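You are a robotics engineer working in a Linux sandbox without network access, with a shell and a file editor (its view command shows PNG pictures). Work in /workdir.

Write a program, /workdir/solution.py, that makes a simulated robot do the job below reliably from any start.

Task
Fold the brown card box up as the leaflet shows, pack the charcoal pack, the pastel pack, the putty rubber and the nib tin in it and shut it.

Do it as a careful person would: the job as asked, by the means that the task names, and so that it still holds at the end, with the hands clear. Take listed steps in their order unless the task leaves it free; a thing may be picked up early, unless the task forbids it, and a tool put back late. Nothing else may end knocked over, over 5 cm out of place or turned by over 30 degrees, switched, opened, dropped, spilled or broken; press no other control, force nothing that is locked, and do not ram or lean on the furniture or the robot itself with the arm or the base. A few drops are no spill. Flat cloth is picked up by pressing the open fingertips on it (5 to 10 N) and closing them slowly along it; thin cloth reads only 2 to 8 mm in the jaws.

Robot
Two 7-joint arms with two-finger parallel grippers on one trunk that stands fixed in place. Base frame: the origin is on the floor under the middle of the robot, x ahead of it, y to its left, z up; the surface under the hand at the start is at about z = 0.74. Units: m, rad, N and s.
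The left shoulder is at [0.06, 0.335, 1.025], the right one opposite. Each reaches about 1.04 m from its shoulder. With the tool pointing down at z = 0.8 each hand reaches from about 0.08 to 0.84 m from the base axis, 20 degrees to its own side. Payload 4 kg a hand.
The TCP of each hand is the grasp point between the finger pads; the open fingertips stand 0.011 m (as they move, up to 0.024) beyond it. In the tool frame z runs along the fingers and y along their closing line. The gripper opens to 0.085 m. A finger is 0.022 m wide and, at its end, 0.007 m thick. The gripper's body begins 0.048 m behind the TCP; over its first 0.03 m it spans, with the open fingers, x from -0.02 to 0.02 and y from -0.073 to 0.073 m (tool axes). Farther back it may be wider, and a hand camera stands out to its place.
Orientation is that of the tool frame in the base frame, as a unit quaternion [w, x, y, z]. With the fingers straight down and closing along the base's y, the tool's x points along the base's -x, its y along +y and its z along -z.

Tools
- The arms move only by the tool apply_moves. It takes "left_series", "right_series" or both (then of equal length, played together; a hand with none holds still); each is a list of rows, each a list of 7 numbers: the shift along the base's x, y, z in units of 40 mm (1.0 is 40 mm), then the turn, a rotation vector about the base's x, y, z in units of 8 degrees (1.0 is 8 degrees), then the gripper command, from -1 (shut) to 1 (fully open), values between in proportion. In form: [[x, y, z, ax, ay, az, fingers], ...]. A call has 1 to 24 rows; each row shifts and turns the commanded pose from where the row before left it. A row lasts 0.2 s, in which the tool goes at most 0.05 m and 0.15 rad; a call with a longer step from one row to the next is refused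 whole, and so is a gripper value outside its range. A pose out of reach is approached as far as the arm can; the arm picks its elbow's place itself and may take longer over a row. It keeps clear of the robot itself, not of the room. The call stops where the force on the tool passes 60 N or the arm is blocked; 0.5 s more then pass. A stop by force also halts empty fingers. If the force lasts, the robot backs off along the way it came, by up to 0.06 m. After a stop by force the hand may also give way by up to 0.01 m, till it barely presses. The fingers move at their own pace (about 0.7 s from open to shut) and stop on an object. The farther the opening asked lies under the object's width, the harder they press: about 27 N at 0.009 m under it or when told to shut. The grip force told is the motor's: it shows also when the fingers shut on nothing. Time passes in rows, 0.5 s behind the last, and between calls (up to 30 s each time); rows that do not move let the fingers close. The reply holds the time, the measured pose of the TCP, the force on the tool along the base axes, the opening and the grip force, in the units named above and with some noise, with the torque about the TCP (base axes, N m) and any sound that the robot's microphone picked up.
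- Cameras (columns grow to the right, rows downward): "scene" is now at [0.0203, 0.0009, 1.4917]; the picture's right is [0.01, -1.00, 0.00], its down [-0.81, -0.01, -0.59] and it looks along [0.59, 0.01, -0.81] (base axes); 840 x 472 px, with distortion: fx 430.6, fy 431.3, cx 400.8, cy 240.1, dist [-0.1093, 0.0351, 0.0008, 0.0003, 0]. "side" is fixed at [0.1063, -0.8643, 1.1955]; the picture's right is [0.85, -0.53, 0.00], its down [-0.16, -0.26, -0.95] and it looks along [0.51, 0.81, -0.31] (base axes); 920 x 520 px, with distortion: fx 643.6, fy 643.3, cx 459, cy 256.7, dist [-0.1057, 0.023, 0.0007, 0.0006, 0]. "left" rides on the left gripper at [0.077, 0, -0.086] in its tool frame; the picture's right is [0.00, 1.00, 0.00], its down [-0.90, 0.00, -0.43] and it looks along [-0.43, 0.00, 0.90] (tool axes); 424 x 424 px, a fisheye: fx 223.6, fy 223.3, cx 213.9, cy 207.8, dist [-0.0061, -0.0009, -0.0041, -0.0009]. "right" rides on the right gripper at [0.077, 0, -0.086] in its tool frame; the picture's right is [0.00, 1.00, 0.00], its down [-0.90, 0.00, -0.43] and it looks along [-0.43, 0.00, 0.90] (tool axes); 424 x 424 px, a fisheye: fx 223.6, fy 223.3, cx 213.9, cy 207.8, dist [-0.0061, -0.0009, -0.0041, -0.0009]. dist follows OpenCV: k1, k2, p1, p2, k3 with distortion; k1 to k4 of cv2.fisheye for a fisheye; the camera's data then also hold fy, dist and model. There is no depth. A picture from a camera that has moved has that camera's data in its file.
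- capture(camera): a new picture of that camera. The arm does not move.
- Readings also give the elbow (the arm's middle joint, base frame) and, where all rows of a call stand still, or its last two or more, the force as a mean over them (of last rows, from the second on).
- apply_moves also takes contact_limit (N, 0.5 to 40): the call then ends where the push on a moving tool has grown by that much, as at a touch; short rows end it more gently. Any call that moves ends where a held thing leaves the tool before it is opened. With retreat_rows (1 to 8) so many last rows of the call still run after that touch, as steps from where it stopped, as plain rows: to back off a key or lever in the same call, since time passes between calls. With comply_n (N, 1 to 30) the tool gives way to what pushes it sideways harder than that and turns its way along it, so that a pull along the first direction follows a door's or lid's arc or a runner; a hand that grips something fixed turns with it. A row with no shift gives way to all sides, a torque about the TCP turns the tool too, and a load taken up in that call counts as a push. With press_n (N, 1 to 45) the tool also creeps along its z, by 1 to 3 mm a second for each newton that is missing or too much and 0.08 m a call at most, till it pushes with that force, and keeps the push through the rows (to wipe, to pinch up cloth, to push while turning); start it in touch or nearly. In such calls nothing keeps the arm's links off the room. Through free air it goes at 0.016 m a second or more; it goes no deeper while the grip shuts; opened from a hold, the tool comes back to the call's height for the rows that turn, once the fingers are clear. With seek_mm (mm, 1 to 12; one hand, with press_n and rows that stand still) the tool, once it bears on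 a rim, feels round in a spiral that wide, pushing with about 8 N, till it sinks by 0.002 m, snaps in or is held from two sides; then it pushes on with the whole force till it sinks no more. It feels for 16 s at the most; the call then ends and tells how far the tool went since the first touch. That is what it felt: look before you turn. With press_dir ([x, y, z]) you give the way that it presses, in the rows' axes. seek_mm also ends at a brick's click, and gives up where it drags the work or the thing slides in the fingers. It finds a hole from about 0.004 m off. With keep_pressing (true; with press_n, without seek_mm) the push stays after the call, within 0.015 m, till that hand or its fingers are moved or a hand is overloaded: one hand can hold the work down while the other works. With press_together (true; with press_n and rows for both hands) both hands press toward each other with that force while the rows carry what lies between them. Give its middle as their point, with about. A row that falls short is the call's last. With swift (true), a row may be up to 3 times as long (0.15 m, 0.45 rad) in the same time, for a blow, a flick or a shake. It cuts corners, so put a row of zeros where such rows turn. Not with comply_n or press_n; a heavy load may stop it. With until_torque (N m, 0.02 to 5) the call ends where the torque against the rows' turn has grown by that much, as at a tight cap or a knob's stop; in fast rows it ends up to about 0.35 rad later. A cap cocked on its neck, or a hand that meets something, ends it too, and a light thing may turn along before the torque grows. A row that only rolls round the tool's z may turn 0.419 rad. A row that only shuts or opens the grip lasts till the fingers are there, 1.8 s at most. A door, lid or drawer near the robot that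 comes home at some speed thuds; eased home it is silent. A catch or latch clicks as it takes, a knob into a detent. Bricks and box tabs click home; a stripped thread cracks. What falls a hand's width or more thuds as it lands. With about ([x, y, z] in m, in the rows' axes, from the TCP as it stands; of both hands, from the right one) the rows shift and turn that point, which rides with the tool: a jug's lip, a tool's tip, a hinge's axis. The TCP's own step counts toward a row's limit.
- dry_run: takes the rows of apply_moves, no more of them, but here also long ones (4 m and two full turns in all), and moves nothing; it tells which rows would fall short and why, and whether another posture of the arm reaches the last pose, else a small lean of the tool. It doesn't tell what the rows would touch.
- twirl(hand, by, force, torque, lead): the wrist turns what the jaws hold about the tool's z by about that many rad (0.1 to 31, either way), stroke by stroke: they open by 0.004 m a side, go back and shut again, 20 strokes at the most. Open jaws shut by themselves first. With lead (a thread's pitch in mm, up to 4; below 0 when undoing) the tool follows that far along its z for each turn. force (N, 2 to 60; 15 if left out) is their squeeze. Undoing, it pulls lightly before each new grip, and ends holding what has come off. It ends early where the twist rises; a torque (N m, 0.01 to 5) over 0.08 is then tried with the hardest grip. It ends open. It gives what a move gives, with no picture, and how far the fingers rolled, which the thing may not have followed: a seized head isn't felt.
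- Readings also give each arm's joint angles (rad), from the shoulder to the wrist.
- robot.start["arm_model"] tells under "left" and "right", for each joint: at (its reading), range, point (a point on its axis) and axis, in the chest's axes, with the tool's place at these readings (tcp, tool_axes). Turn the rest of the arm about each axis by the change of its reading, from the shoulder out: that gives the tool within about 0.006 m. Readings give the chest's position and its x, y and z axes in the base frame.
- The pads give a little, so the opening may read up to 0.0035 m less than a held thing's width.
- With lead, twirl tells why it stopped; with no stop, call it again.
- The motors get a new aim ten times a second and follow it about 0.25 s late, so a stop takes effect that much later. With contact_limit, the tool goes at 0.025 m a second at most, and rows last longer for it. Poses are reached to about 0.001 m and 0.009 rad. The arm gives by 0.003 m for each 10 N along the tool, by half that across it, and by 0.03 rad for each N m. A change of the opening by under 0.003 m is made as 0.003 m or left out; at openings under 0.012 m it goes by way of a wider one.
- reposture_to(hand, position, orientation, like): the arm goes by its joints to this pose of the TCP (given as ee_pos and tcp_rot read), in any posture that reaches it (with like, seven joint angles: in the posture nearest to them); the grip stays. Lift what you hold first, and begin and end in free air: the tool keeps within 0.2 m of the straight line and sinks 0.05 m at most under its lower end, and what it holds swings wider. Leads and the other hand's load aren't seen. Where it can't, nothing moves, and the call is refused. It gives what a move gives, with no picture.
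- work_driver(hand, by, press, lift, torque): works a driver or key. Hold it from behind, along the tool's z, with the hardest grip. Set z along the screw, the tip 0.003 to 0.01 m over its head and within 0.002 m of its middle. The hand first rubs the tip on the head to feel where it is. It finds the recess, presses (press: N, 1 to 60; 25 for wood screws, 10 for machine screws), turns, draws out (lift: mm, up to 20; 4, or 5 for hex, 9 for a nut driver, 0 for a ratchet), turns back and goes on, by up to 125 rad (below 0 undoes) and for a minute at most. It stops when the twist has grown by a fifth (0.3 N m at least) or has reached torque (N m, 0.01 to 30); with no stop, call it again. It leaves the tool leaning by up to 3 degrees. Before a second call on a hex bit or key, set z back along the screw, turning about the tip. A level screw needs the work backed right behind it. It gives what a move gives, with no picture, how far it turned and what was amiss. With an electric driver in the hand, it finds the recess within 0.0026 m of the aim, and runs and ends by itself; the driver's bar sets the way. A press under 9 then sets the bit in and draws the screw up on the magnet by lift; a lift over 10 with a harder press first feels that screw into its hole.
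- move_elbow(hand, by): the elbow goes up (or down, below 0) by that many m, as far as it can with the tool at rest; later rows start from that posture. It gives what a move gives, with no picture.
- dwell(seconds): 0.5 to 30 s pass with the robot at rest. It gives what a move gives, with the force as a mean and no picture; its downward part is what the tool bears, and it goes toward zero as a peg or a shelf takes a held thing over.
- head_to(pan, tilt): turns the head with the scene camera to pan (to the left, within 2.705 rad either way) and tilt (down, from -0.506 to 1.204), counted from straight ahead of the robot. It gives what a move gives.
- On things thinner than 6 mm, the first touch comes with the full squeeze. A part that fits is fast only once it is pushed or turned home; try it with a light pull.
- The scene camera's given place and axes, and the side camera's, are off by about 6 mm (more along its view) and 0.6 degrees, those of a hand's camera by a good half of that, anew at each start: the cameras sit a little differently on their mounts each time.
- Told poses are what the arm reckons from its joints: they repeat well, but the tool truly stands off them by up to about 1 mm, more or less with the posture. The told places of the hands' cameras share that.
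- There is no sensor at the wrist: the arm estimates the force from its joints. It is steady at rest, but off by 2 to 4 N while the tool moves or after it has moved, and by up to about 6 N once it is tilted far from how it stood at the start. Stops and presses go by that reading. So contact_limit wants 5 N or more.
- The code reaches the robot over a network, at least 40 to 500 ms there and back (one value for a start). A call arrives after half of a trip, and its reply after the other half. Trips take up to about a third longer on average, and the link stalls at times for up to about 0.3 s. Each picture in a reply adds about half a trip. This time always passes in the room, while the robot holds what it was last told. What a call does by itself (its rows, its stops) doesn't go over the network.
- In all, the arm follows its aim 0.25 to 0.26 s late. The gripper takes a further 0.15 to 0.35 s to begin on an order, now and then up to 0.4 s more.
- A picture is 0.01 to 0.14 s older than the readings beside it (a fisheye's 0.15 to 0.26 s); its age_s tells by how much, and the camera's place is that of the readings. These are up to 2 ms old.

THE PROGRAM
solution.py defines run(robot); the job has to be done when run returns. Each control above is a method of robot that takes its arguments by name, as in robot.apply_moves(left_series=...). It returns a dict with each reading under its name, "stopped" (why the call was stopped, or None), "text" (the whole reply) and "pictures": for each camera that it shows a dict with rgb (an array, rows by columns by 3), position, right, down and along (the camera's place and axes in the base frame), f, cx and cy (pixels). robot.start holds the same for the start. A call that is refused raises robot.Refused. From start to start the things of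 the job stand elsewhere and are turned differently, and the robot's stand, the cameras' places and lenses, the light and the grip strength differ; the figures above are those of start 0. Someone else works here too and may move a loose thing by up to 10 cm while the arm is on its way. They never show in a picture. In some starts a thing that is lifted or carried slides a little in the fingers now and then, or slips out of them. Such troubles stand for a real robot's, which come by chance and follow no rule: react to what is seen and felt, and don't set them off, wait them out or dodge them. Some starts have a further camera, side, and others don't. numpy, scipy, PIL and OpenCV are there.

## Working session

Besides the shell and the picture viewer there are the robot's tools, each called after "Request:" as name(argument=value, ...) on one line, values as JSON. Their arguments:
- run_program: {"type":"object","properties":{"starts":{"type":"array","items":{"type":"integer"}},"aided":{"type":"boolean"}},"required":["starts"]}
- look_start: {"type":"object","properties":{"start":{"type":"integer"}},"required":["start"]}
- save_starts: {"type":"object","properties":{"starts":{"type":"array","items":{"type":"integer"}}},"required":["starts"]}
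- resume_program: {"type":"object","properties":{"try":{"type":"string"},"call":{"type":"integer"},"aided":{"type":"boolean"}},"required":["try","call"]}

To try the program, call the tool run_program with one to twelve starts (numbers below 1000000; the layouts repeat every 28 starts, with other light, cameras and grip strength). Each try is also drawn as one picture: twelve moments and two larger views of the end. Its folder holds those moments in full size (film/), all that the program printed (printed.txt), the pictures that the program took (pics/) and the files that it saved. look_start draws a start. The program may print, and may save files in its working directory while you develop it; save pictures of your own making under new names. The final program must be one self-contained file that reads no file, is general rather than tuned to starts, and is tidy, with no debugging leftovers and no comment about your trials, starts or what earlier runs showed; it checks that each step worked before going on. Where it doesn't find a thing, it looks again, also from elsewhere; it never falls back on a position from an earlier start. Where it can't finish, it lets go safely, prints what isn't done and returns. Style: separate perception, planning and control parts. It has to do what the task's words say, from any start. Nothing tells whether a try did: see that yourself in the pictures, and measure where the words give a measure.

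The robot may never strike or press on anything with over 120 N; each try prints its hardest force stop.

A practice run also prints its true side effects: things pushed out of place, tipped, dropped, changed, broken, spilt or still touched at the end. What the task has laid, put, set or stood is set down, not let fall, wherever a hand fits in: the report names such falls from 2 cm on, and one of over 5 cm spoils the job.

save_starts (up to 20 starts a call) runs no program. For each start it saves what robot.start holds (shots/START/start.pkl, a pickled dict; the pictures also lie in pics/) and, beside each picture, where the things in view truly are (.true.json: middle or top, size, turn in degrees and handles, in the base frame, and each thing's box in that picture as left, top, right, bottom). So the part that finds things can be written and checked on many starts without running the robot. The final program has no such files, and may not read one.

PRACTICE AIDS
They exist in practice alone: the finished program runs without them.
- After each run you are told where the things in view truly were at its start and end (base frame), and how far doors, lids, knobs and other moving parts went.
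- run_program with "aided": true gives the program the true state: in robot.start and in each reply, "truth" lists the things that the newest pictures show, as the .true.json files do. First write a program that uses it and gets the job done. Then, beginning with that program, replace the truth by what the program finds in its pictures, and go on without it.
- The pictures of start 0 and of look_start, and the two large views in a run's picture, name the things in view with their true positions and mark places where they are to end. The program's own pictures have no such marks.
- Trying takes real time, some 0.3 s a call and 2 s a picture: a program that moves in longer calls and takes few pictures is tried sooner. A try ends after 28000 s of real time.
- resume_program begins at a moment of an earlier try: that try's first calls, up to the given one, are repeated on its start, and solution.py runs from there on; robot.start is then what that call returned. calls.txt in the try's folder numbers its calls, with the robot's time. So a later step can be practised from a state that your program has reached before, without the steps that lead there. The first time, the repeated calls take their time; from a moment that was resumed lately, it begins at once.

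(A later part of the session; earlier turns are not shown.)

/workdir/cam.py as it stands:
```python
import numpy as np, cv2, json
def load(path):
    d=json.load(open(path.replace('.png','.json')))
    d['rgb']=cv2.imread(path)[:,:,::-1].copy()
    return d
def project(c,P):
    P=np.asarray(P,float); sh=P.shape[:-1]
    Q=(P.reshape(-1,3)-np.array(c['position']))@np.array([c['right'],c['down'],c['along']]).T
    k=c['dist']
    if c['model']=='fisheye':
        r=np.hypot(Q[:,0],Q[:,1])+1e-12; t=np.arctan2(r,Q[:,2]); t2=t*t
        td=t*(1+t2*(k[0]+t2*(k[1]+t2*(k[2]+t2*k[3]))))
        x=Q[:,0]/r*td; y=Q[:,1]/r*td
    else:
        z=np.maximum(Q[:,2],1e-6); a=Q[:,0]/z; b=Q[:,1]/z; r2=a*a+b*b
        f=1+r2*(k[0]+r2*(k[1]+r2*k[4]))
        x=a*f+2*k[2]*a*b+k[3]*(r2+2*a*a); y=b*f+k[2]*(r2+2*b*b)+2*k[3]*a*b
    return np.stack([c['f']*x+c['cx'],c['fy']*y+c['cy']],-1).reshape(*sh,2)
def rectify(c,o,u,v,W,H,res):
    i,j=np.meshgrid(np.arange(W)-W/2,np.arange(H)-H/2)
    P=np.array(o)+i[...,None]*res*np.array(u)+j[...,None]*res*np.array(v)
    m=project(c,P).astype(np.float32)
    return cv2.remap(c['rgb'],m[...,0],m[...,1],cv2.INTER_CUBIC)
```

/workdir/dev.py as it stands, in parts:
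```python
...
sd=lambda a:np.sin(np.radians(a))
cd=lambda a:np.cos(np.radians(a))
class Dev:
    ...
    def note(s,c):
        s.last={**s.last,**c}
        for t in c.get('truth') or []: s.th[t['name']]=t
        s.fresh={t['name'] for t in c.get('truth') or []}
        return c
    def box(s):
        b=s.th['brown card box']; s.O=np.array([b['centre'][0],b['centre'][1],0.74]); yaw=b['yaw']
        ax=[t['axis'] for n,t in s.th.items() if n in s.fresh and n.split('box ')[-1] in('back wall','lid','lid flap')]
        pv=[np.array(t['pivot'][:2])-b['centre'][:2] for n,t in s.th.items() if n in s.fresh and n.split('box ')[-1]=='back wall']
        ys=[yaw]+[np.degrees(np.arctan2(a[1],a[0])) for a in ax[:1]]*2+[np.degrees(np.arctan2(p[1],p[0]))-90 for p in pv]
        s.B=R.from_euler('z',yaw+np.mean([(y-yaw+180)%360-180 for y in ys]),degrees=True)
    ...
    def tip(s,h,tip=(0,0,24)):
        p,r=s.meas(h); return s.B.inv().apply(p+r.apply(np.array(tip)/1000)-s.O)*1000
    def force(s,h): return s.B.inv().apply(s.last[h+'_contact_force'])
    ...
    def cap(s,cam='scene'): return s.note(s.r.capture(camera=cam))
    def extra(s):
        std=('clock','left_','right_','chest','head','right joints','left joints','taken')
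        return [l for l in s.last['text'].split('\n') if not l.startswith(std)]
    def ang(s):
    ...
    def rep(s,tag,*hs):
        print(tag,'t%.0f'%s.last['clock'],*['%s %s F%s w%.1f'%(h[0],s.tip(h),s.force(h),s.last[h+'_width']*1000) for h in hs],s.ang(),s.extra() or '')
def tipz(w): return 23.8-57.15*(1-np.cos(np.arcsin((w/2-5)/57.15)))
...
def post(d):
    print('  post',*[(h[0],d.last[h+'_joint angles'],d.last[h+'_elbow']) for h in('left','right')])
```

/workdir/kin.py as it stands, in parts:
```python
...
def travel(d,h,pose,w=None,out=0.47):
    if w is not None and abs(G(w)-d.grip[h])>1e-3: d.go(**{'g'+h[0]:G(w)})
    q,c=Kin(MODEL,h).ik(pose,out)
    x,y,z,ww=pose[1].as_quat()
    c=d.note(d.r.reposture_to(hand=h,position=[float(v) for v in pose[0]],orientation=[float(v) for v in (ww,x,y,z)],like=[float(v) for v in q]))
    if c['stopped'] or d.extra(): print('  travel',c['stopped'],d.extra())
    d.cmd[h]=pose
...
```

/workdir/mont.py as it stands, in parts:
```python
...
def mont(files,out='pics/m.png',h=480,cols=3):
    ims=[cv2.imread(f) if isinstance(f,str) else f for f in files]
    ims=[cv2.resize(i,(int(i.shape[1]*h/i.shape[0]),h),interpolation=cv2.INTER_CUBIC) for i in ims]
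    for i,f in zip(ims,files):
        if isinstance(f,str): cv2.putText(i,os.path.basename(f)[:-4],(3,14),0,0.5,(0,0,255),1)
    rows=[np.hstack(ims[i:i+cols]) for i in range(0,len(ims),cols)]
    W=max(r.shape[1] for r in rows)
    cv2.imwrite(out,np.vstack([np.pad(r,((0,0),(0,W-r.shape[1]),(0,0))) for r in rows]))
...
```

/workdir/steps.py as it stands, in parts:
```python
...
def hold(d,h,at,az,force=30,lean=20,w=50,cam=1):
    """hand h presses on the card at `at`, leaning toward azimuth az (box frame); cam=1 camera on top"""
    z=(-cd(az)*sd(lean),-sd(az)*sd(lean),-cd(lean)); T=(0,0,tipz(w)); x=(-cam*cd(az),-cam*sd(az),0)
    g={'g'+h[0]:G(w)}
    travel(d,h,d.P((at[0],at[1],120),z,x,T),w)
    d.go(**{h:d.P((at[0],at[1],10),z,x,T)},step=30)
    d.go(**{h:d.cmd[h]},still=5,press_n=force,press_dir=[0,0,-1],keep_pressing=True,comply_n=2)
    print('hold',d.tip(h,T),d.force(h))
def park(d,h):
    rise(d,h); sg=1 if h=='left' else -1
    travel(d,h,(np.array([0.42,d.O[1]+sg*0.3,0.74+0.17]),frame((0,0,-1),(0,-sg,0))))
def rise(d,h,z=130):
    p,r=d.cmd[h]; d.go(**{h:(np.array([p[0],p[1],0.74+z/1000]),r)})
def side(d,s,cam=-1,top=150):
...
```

View /workdir/pics/all.png

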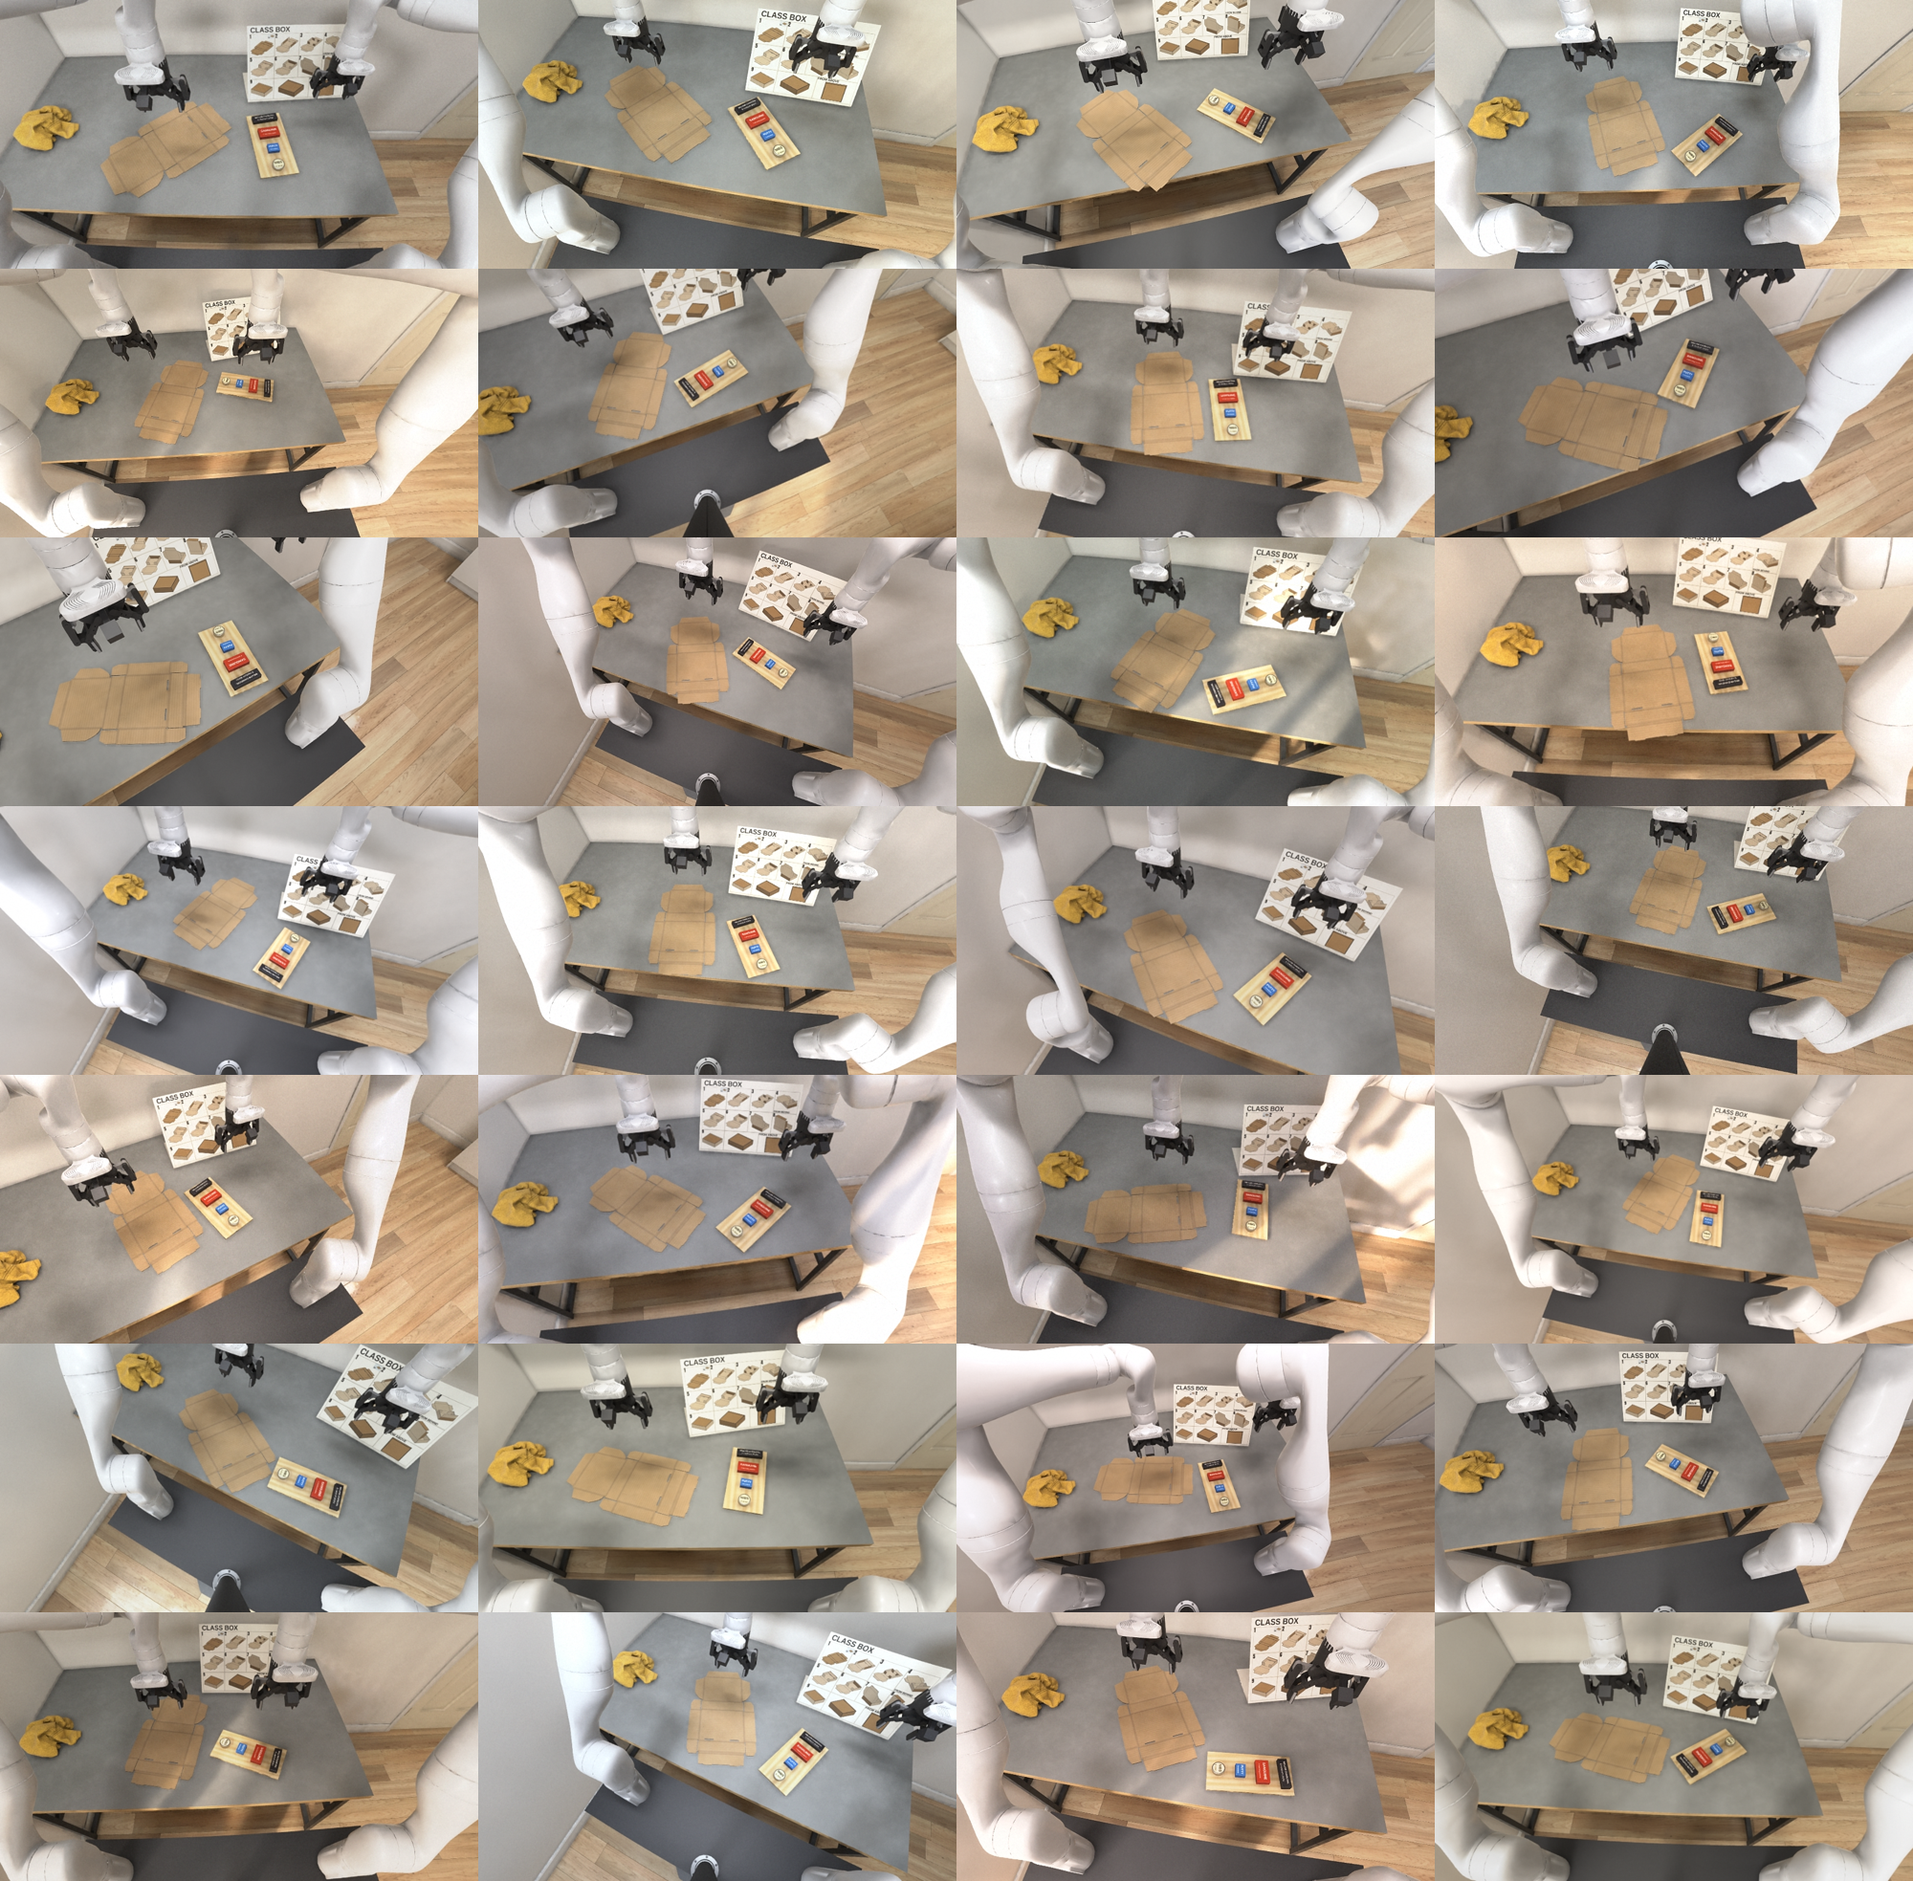

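```bash
cd /workdir; cat > topall.py <<'EOF'
from cam import *; from mont import mont
import glob
ims=[]
for s in range(28):
    c=load(f'shots/{s}/pics/000_scene.png')
    im=rectify(c,(0.6,0.15,0.74),(0,-1,0),(-1,0,0),325,250,0.004)[:,:,::-1].copy()
    px=lambda x,y:(int(162.5-(y-0.15)/0.004),int(125-(x-0.6)/0.004))
    for x in (0.2,0.3,0.4,0.5,0.6,0.7,0.8,0.9):
        for y in np.arange(-0.4,0.8,0.1): cv2.circle(im,px(x,y),1,(255,0,0) if abs(y)>1e-6 and x!=0.5 else (0,0,255),-1)
    cv2.putText(im,str(s),(3,14),0,0.5,(0,0,255),2)
    ims.append(im)
mont(ims,h=250,cols=6)
EOF
python3 topall.py
```

```text
(no output)
```

View /workdir/pics/m.png

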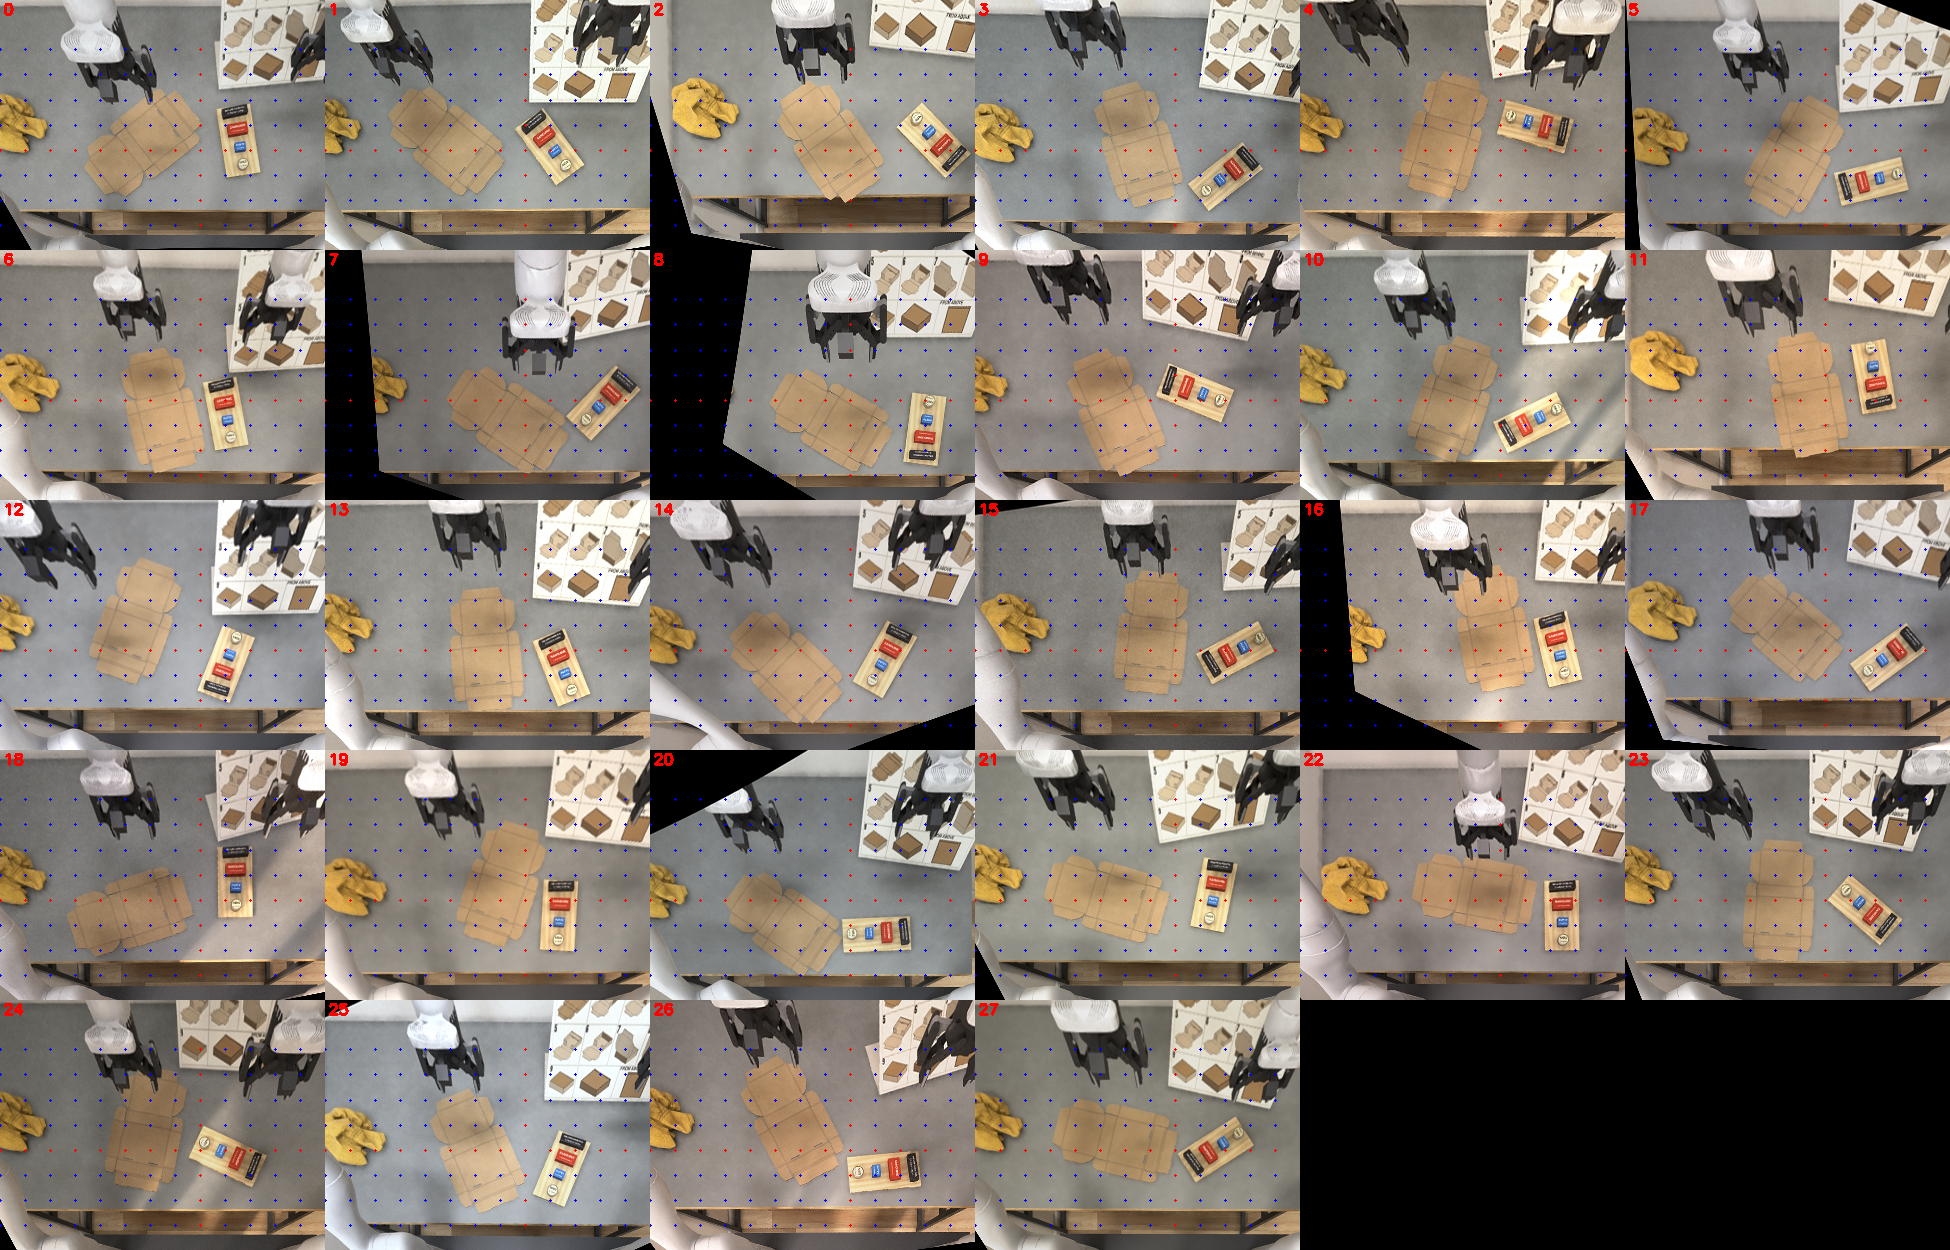

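```bash
cd /workdir
cat >> steps.py <<'EOF'
def boxpose(d,X,Y,yaw): return np.array([X,Y,0.74]),R.from_euler('z',yaw,degrees=True)
def drag(d,h,X,Y,yaw=-90):
    x=(1,0,0) if h=='left' else (-1,0,0)
    W=lambda z,w:(*d.P((0,-73.2,z),(0,0,-1),x,(0,0,tipz(w))),w)
    travel(d,h,W(110,40)[:2],40); d.go(**{h:W(20,40)},step=25); d.go(**{h:W(20,0)},step=50,still=4); d.rep('pinched',h)
    d.go(**{h:W(22,0)})
    d.O,d.B=boxpose(d,X,Y,yaw)
    d.go(**{h:W(22,0)},step=15,turn=0.06); d.go(**{h:W(20,0)},still=1); d.go(**{h:W(20,30)},still=3); d.go(**{h:W(100,30)}); d.rep('dragged',h)
def tip_tray(d,h='right',top=92):
    def T(a,s=149,hh=40):
        t=np.interp(a,[0,60,92],[15,5,-5])
        return (*d.P((0,76.6-s*cd(a)+hh*sd(a),1.4+s*sd(a)+hh*cd(a)),(0,sd(t),-cd(t)),(-1,0,0),(0,6,tipz(0))),0)
    r=lambda t:print(t,d.tip(h,(0,6,tipz(0))),d.force(h),d.ang())
    travel(d,h,T(0,170,110)[:2],0); d.go(right=T(0,165,38),step=25); d.go(right=T(0),step=8,still=1); r('in')
    for A in ((5,10,15,20),(25,30,35,40,45,50),(55,60,65,70,75,80),(85,89,top)):
        d.go(right=[T(a) for a in A],step=20); r('tip')
    d.note(d.r.dwell(seconds=8)); d.cap('side')
    d.go(right=[T(a) for a in (86,80,74,68,62,56)],step=20); r('back')
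    d.go(right=[T(54,156),T(54,175)]); r('off')
def crease(d,h,at,az,rad,top,tilt=25,cam=(0,-1,0),w=40):
    u=np.array([cd(az),sd(az),0]); sg=np.sign(np.cross((0,0,-1),cam)@u); tip=(0,sg*w/2,tipz(w))
    def P(x,z,t=7): return (*d.P(np.array([at[0],at[1],z])+u*x,-u*sd(t)-np.array([0,0,cd(t)]),cam,tip),w)
    go=lambda p,**k:d.go(**{h:p},**k)
    r=lambda t:print(t,d.tip(h,tip),d.force(h),d.ang())
    travel(d,h,P(rad+7,110)[:2],w); go([P(rad+7,10),P(rad+7,-1.5)],step=30,still=1)
    go(P(rad-14,-1.5),step=8,still=1); r('in')
    go([P((rad-14)*cd(a),-1.5+(rad-3)*sd(a)) for a in (8,16,24,32,40,48)],step=6); r('lift')
    go([P(rad+7,25),P(rad+7,1)]); r('rel')
    def E(a):
        t=np.interp(a,[60,120],[7,tilt])
        return P(rad*cd(a)+1.5*sd(a)-5,max(0,rad*sd(a)-14),t) if a<85 else P(0.72*rad*cd(a)-1.5,0.72*rad*sd(a),t)
    go([E(b) for b in np.linspace(12,130,13)],step=10); r('over')
    go([E(b) for b in np.linspace(135,top,4)],step=10)
    d.note(d.r.dwell(seconds=8)); r('held')
    go([E(b) for b in (150,135,115,100,85)]+[P(16,30,7),P(16,70,7)],step=15); r('rel')
EOF
cat > exp.py <<'EOF'
def run(robot):
    d=Dev(robot); d.cap(); d.box(); d.ang()
    park(d,'right')
    drag(d,'left',0.40,0.21); d.cap(); d.rep('err'); d.box()
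    hold(d,'left',(0,106),90,lean=30,w=30,cam=-1,force=25); post(d)
    tip_tray(d); post(d)
    rise(d,'right',220); park(d,'right')
    p,r=d.cmd['left']; d.go(left=(p+r.apply([0,0,-0.1]),r)); d.rep('free'); d.cap(); d.cap('side'); d.rep('free')
EOF
sed -i 's/def park(d,h):\n    rise(d,h)/X/' steps.py
python3 - <<'EOF'
s=open('steps.py').read()
s=s.replace("p,r=d.cmd[h]; d.go(**{h:(np.array([p[0],p[1],0.74+z/1000]),r)})","p,r=d.cmd[h]; d.go(**{h:(np.array([p[0],p[1],max(p[2],0.74+z/1000)]),r)})")
s=s.replace("0.74+0.17]","0.74+0.22]")
open('steps.py','w').write(s)
EOF
cat dev.py kin.py steps.py exp.py > solution.py
```

```text
(no output)
```

Request:
resume_program(try="024_start15", call=148, aided=true)

```text
start 15: the program ran to its end; ended at 374 s after 35 calls; force stops 0; side effects: none; picture: runs/025_start15/film.png
truly, at the start (base frame, m): brown card box middle [0.51, 0.106, 0.741], turned -96.0 degrees; charcoal pack middle [0.438, -0.133, 0.757], turned 32.0 degrees; brown card box inside top [0.512, 0.106, 0.743], turned -96.0 degrees; pastel pack middle [0.471, -0.195, 0.757], turned 29.0 degrees; putty rubber middle [0.503, -0.256, 0.756], turned 27.0 degrees; nib tin middle [0.536, -0.318, 0.757], turned 28.0 degrees; brown card box back wall middle [0.61, 0.096, 0.741], turned to -0.0 degrees (shut 90.0, open 0.0); goods board middle [0.488, -0.228, 0.744], turned 28.0 degrees; brown card box right side middle [0.498, -0.008, 0.741], turned to 0.0 degrees (shut 90.0, open 0.0); brown card box left side middle [0.522, 0.221, 0.741], turned to 0.0 degrees (shut 90.0, open 0.0); brown card box front wall middle [0.41, 0.117, 0.741], turned to -0.0 degrees (shut 90.0, open 0.0); brown card box right back ear middle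 [0.597, -0.018, 0.741], turned to 0.0 degrees (shut 90.0, open 0.0); brown card box left back ear middle [0.621, 0.21, 0.741], turned to 0.0 degrees (shut 90.0, open 0.0); brown card box wall top middle [0.384, 0.119, 0.741], turned to -0.0 degrees (shut 90.0, open 0.0); brown card box right front ear middle [0.396, 0.003, 0.741], turned to -0.0 degrees (shut 90.0, open 0.0); brown card box lid middle [0.704, 0.086, 0.741], turned to 0.0 degrees (shut 90.0, open 0.0)
truly, at the end (base frame, m): brown card box middle [0.412, 0.211, 0.783], turned -90.0 degrees; charcoal pack middle [0.438, -0.133, 0.757], turned 32.0 degrees; pastel pack middle [0.471, -0.195, 0.757], turned 29.0 degrees; putty rubber middle [0.503, -0.256, 0.756], turned 27.0 degrees; nib tin middle [0.536, -0.318, 0.757], turned 28.0 degrees; brown card box lid middle [0.596, 0.21, 0.742], turned to -0.0 degrees (shut 90.0, open 0.0); brown card box back wall middle [0.501, 0.211, 0.742], turned to 32.4 degrees (shut 90.0, open 0.0); brown card box left back ear middle [0.486, 0.276, 0.764], turned to 92.3 degrees (shut 90.0, open 0.0); brown card box right back ear middle [0.486, 0.145, 0.764], turned to 92.0 degrees (shut 90.0, open 0.0); brown card box left lid wing middle [0.599, 0.315, 0.742], turned to 0.0 degrees (shut 90.0, open 0.0); brown card box right lid wing middle [0.598, 0.105, 0.742], turned to 0.1 degrees (shut 90.0, open 0.0); brown card box lid flap middle [0.686, 0.21, 0.742], turned to -0.0 degrees (shut 90.0, open 0.0); brown card box left side middle [0.425, 0.303, 0.803], turned to 88.9 degrees (shut 90.0, open 0.0); brown card box right side middle [0.425, 0.119, 0.803], turned to 88.9 degrees (shut 90.0, open 0.0); brown card box wall top middle [0.376, 0.211, 0.862],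 turned to 79.3 degrees (shut 90.0, open 0.0); brown card box inner wall middle [0.367, 0.211, 0.841], turned to 99.7 degrees (shut 90.0, open 0.0)
truly, parts that move: brown card box back wall turns from 90 (shut) to 0 (open) degrees: -0 at the start, -0.4 to 79.3 on the way, 32.4 at the end; brown card box right side turns from 90 (shut) to 0 (open) degrees: 0 at the start, 0 to 88.9 on the way, 88.9 at the end; brown card box left side turns from 90 (shut) to 0 (open) degrees: 0 at the start, 0 to 88.9 on the way, 88.9 at the end; brown card box front wall turns from 90 (shut) to 0 (open) degrees: -0 at the start, -0 to 90.6 on the way, 89.5 at the end; brown card box right back ear turns from 90 (shut) to 0 (open) degrees: 0 at the start, 0 to 93.1 on the way, 92 at the end; brown card box left back ear turns from 90 (shut) to 0 (open) degrees: 0 at the start, 0 to 93.4 on the way, 92.3 at the end; brown card box wall top turns from 90 (shut) to 0 (open) degrees: -0 at the start, -0 to 81 on the way, 79.3 at the end; brown card box right front ear turns from 90 (shut) to 0 (open) degrees: -0 at the start, -0 to 90.8 on the way, 89.6 at the end
pinched t326 l [  0.2 -73.1  20.3] F[-2.8 -0.4  2. ] w9.6 IW=100 box[-1  1  1] -96 
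dragged t333 l [ -0.3 -72.7  99.2] F[ 0.5 -0.5 -0.7] w30.4 WT=79 box[-1  0  2] -90 
err t333  box[-1  0  2] -90 
hold [  0.3 106.8   7.9] [-0.6 -0.7 23.7]
  post ('l', [-0.157, 1.258, -0.874, 1.105, 0.599, 1.566, -0.623], [0.4531, 0.4002, 1.159]) ('r', [-0.496, 0.688, -1.398, 1.799, 0.707, 1.286, 0.478], [0.2861, -0.4639, 1.354])
in [ -1.  -78.8  42.4] [ 1.  -7.6  1.7] FW=90 box[0 1 2] -90
tip [ -0.8 -54.1  90.8] [-0.9 -4.7  0.1] RFE=91 BW=20 box[ 0  5 27] -90 tilt20
tip [ -0.9   8.7 144.3] [-0.1 -3.9  3.8] BW=50 box[ 0 27 60] -90 tilt50
tip [ -0.7  88.6 159.7] [-2.  -1.2  5.1] RBE=92 LBE=92 BW=79 box[ 0 63 77] -90 tilt79
  OFF right 36.3 4.4
tip [ -0.7  88.8 159.8] [-2.3 -1.   4.8]  box[ 0 63 77] -90 tilt79
  OFF right 35.0 3.8
back [  0.   -6.5 154. ] [0.1 1.2 0.5] FW=90 RFE=90 BW=32 box[ 0 12 43] -90 tilt32
  OFF right 34.8 3.7
off [  0.8 -26.5 174.1] [-0.7  0.9 -0.6]  box[ 0 12 43] -90 tilt32
  post ('l', [-0.155, 1.258, -0.873, 1.101, 0.597, 1.569, -0.621], [0.453, 0.4001, 1.159]) ('r', [0.738, 0.979, -1.04, 1.051, 0.97, 1.487, -0.033], [0.322, -0.104, 1.2641])
  OFF right 35.0 4.1
  OFF right 34.7 4.1
  STOP stopped in row 3 (left hand): the held thing left the tool; the commanded pose is now the measured one
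free t374  box[ 0 12 43] -90 tilt32 
free t374  box[ 0 12 43] -90 tilt32
```

```bash
cd /workdir; tail -1 runs/025_start15/calls.txt; cat > exp.py <<'EOF'
def lidframe(d):
    t=d.th['brown card box lid']; ax=t['axis']; yaw=np.degrees(np.arctan2(ax[1],ax[0]))
    d.B=R.from_euler('z',yaw,degrees=True); c=np.array([t['pivot'][0],t['pivot'][1],0.74]); d.O=c-d.B.apply([0,0.1236,0]); print('lid frame',d.O,yaw,t)
def run(robot):
    d=Dev(robot); d.cap(); d.ang(); lidframe(d)
    park(d,'left')
    hold(d,'right',(10,160),-45,lean=30,w=50,force=36); post(d)
    crease(d,'left',(-10,266.5),90,37.5,165,tilt=8,cam=(-1,0,0)); post(d)
    rise(d,'right'); park(d,'left')
    hold(d,'right',(30,195),0,lean=30,w=60,force=36)
    crease(d,'left',(-87,200),180,39,150); post(d)
    rise(d,'left'); park(d,'right')
    hold(d,'left',(-10,195),180,lean=25,w=60,force=36)
    crease(d,'right',(87,200),0,39,150); post(d)
    park(d,'right'); park(d,'left'); d.cap(); d.cap('side'); d.rep('end')
EOF
cat dev.py kin.py steps.py exp.py > solution.py
```

```text
183 373.7 s capture
```

Request:
resume_program(try="025_start15", call=183, aided=true)

```text
start 15: the program ran to its end; ended at 538 s after 59 calls; force stops 0; side effects: none; picture: runs/026_start15/film.png
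truly, at the start (base frame, m): brown card box middle [0.51, 0.106, 0.741], turned -96.0 degrees; charcoal pack middle [0.438, -0.133, 0.757], turned 32.0 degrees; brown card box inside top [0.512, 0.106, 0.743], turned -96.0 degrees; pastel pack middle [0.471, -0.195, 0.757], turned 29.0 degrees; putty rubber middle [0.503, -0.256, 0.756], turned 27.0 degrees; nib tin middle [0.536, -0.318, 0.757], turned 28.0 degrees; brown card box back wall middle [0.61, 0.096, 0.741], turned to -0.0 degrees (shut 90.0, open 0.0); goods board middle [0.488, -0.228, 0.744], turned 28.0 degrees; brown card box right side middle [0.498, -0.008, 0.741], turned to 0.0 degrees (shut 90.0, open 0.0); brown card box left side middle [0.522, 0.221, 0.741], turned to 0.0 degrees (shut 90.0, open 0.0); brown card box front wall middle [0.41, 0.117, 0.741], turned to -0.0 degrees (shut 90.0, open 0.0); brown card box right back ear middle [0.597, -0.018, 0.741], turned to 0.0 degrees (shut 90.0, open 0.0); brown card box left back ear middle [0.621, 0.21, 0.741], turned to 0.0 degrees (shut 90.0, open 0.0); brown card box wall top middle [0.384, 0.119, 0.741], turned to -0.0 degrees (shut 90.0, open 0.0); brown card box right front ear middle [0.396, 0.003, 0.741], turned to -0.0 degrees (shut 90.0, open 0.0); brown card box lid middle [0.704, 0.086, 0.741], turned to 0.0 degrees (shut 90.0, open 0.0)
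truly, at the end (base frame, m): brown card box middle [0.412, 0.21, 0.783], turned -90.0 degrees; charcoal pack middle [0.438, -0.133, 0.757], turned 32.0 degrees; brown card box inside top [0.414, 0.21, 0.783], turned -90.0 degrees; pastel pack middle [0.471, -0.195, 0.757], turned 29.0 degrees; putty rubber middle [0.503, -0.256, 0.756], turned 27.0 degrees; nib tin middle [0.536, -0.318, 0.757], turned 28.0 degrees; brown card box right side middle [0.425, 0.118, 0.803], turned to 88.8 degrees (shut 90.0, open 0.0); brown card box left side middle [0.424, 0.302, 0.803], turned to 88.8 degrees (shut 90.0, open 0.0); goods board middle [0.488, -0.228, 0.744], turned 28.0 degrees; brown card box right front ear middle [0.363, 0.147, 0.842], turned to 89.6 degrees (shut 90.0, open 0.0); brown card box left front ear middle [0.362, 0.272, 0.842], turned to 89.6 degrees (shut 90.0, open 0.0); yellow t-shirt middle [0.582, 0.634, 0.775], its own corners (two of the hem, then the upper outer ends) [[0.556, 0.694, 0.741], [0.604, 0.643, 0.741], [0.57, 0.531, 0.742], [0.542, 0.61, 0.741]], the middle of its top edge [0.561, 0.619, 0.817], 17% lying open; brown card box right back ear middle [0.486, 0.145, 0.764], turned to 92.0 degrees (shut 90.0, open 0.0); brown card box left back ear middle [0.485, 0.276, 0.764], turned to 92.3 degrees (shut 90.0, open 0.0); brown card box wall top middle [0.375, 0.21, 0.862], turned to 79.3 degrees (shut 90.0, open 0.0); brown card box inner wall middle [0.366, 0.209, 0.841], turned to 99.7 degrees (shut 90.0, open 0.0)
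truly, parts that move: brown card box back wall turns from 90 (shut) to 0 (open) degrees: -0 at the start, -0.4 to 79.3 on the way, 32.4 at the end; brown card box right side turns from 90 (shut) to 0 (open) degrees: 0 at the start, 0 to 88.9 on the way, 88.8 at the end; brown card box left side turns from 90 (shut) to 0 (open) degrees: 0 at the start, 0 to 88.9 on the way, 88.8 at the end; brown card box front wall turns from 90 (shut) to 0 (open) degrees: -0 at the start, -0 to 90.5 on the way, 89.5 at the end; brown card box right back ear turns from 90 (shut) to 0 (open) degrees: 0 at the start, 0 to 93.1 on the way, 92 at the end; brown card box left back ear turns from 90 (shut) to 0 (open) degrees: 0 at the start, 0 to 93.4 on the way, 92.3 at the end; brown card box wall top turns from 90 (shut) to 0 (open) degrees: -0 at the start, -0 to 81 on the way, 79.3 at the end; brown card box right front ear turns from 90 (shut) to 0 (open) degrees: -0 at the start, -0 to 89.6 on the way, 89.6 at the end
9.9   7.2] [ 2.9 -3.5 33.3]
  post ('l', [-0.977, 0.407, -0.705, 1.752, 0.295, 1.094, 1.745], [0.1449, 0.468, 1.413]) ('r', [0.29, 1.391, -1.265, 1.396, 1.813, 0.986, -1.045], [0.459, -0.222, 1.106])
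in [-11.5 301.3   4.1] [ 1.6 22.1 -0.2] LF=5 IW=100 box[ 1 11 43] -90 tilt32
lift [-11.5 289.5  29.8] [-1.6 11.   4.6] LF=48 box[ 1 11 43] -90 tilt32
rel [-10.4 311.1   1.2] [0.  0.9 0.5] LF=20 box[ 1 11 43] -90 tilt32
over [-12.  249.8  21.6] [-0.9  4.3  1.7] LF=128 box[ 1 11 43] -90 tilt32
held [-11.6 240.7   8.6] [-0.8  2.2  4.7] LF=168 box[ 1 11 43] -90 tilt32
rel [-10.8 282.4  69.9] [-1.4  1.2  0.2] LF=100 box[ 1 11 43] -90 tilt32
  post ('l', [-0.171, 1.25, -1.164, 0.883, 0.997, 1.58, -2.19], [0.45, 0.407, 1.1629]) ('r', [0.29, 1.391, -1.264, 1.398, 1.813, 0.983, -1.042], [0.458, -0.221, 1.106])
  STOP stopped in row 3 (right hand): the held thing left the tool; the commanded pose is now the measured one
hold [ 29.2 196.2   7.2] [ 3.9 -4.6 32.4]
in [-124.2  201.3    0.9] [-12.9  -0.1   4.8]  box[ 1 11 43] -90 tilt32
lift [-113.8  201.3   27.1] [-11.6  -0.1   3.3] LLW=42 box[ 1 11 43] -90 tilt32
rel [-133.5  200.3    1.2] [-0.8 -0.5  4. ] LLW=16 box[ 1 11 43] -90 tilt32
over [-71.6 200.6  22.8] [-5.3 -1.2  2. ] LLW=128 LFE=90 box[ 1 11 43] -90 tilt32
held [-64.8 200.8  15.6] [-4.7 -0.9  2.3] LLW=151 box[ 1 11 43] -90 tilt32
rel [-102.9  200.4   70.1] [-0.6 -0.1  0.1] LLW=90 box[ 1 11 43] -90 tilt32
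  post ('l', [-0.457, 0.944, -0.864, 1.436, 0.634, 1.049, 2.66], [0.36, 0.4859, 1.2761]) ('r', [0.166, 1.52, -1.426, 1.0, 1.19, 1.0, 0.503], [0.4759, -0.2723, 1.0519])
  STOP stopped in row 2 (right hand): the held thing left the tool; the commanded pose is now the measured one
hold [ -9.4 196.    6.9] [-0.5 -4.  34.4]
in [123.8 200.9   0.4] [17.6 -5.7  6.2]  box[ 1 11 43] -90 tilt32
lift [112.1 201.1  27.8] [11.9 -3.5  5.2] RLW=46 box[ 1 12 43] -90 tilt32
rel [132.4 199.8   0.9] [-0.2  1.1 -0.5] RLW=18 box[ 1 12 43] -90 tilt32
over [ 70.6 200.8  21.5] [ 5.1  0.8 -0.2] RLW=129 box[ 1 12 43] -90 tilt32
held [ 63.8 201.   15.8] [6.2 0.3 2.1] RLW=150 box[ 1 12 43] -90 tilt32
rel [102.4 200.5  70.5] [-0.1  0.6 -1. ] RLW=89 box[ 1 12 43] -90 tilt32
  post ('l', [-0.396, 1.03, -0.63, 1.492, 0.15, 0.749, 1.489], [0.3879, 0.4739, 1.245]) ('r', [0.387, 1.377, -1.443, 0.663, 1.292, 1.536, 2.094], [0.4448, -0.1842, 1.112])
  STOP stopped in row 2 (left hand): the held thing left the tool; the commanded pose is now the measured one
end t538 FW=90 box[ 1 12 43] -90 tilt32
```

```bash
cd /workdir; tail -1 runs/026_start15/calls.txt
cat >> steps.py <<'EOF'
def lidframe(d):
    t=d.th['brown card box lid']; ax=t['axis']; yaw=np.degrees(np.arctan2(ax[1],ax[0]))
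    d.B=R.from_euler('z',yaw,degrees=True); c=np.array([t['pivot'][0],t['pivot'][1],0.74]); d.O=c-d.B.apply([0,0.1236,0])
def right_box(d,a0,h='left'):
    def W(a,hh,w,s=149.8):
        return (*d.P((0,76.6-s*cd(a)+(hh-1.4)*sd(a),1.4+s*sd(a)+(hh-1.4)*cd(a)),(0,-sd(a),-cd(a)),(1,0,0),(0,0,tipz(w))),w)
    travel(d,h,W(a0,110,40)[:2],40); d.go(left=W(a0,24,40),step=25); d.go(left=W(a0,24,0),step=50,still=4); d.rep('pinched',h)
    d.go(left=[W(a,24,0) for a in np.linspace(a0,0,8)],step=15,turn=0.08,still=1); d.rep('down',h)
    d.go(left=W(0,24,30),still=3); d.go(left=W(0,100,30)); d.rep('righted',h)
def shut(d,b0):
    def H(z,w,x=50): return (*d.P((x+(z-30)*np.tan(np.radians(40)),-73.2,z),(-sd(40),0,-cd(40)),(-1,0,0),(0,0,tipz(w))),w)
    travel(d,'right',H(110,34)[:2],34); d.go(right=H(30,34),step=25); d.go(right=H(30,0),step=50,still=4); d.rep('holder','right')
    C=lambda y,z:(*d.P((0,y,z),(0,0,-1),(1,0,0),(0,0,tipz(0))),0)
    A=lambda a,out=9,low=20:C(76.6+190*cd(a)+out,1.4+190*sd(a)-low)
    L=lambda a,r=123:C(76.6-r*sd(a)+1.5*cd(a)+6,48.4+r*cd(a)+1.5*sd(a))
    r=lambda t:print(t,d.tip('left'),d.force('left'),d.force('right'),d.ang(),d.extra() or '')
    travel(d,'left',A(b0,35,-70)[:2],0); d.go(left=A(b0,35),step=25); d.cap('side')
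    d.go(left=[A(a) for a in np.linspace(b0,60,5)],step=20); r('60')
    d.go(left=[A(a) for a in (70,80,90)],step=20); r('90'); d.cap()
    for a in (10,20,30,40):
        d.go(left=L(a),step=20); r('lid%d'%a)
    d.cap('side')
    d.go(right=H(30,30),still=3); d.go(right=H(110,30),step=25); r('holder off'); d.cap('right')
    for a in (50,60,70,75,80,85,88,90,92):
        d.go(left=L(a),step=15); r('lid%d'%a)
        if a==75: d.cap('right')
        if d.force('left')[2]>15: break
    d.note(d.r.dwell(seconds=8)); d.cap('right'); r('held')
    d.go(left=C(-40,65),step=5); r('rising'); d.go(left=C(-40,150),step=10); r('off'); d.note(d.r.dwell(seconds=8)); d.cap('right'); r('end')
EOF
cat > exp.py <<'EOF'
def run(robot):
    d=Dev(robot); d.O=np.array([0.4005,0.210,0.74]); d.B=R.from_euler('z',-90,degrees=True)
    right_box(d,32); park(d,'left'); d.cap(); d.box(); d.shown={}; print(d.ang())
    shut(d,d.th['brown card box back wall']['now'])
EOF
cat dev.py kin.py steps.py exp.py > solution.py
```

```text
242 538.0 s capture
```

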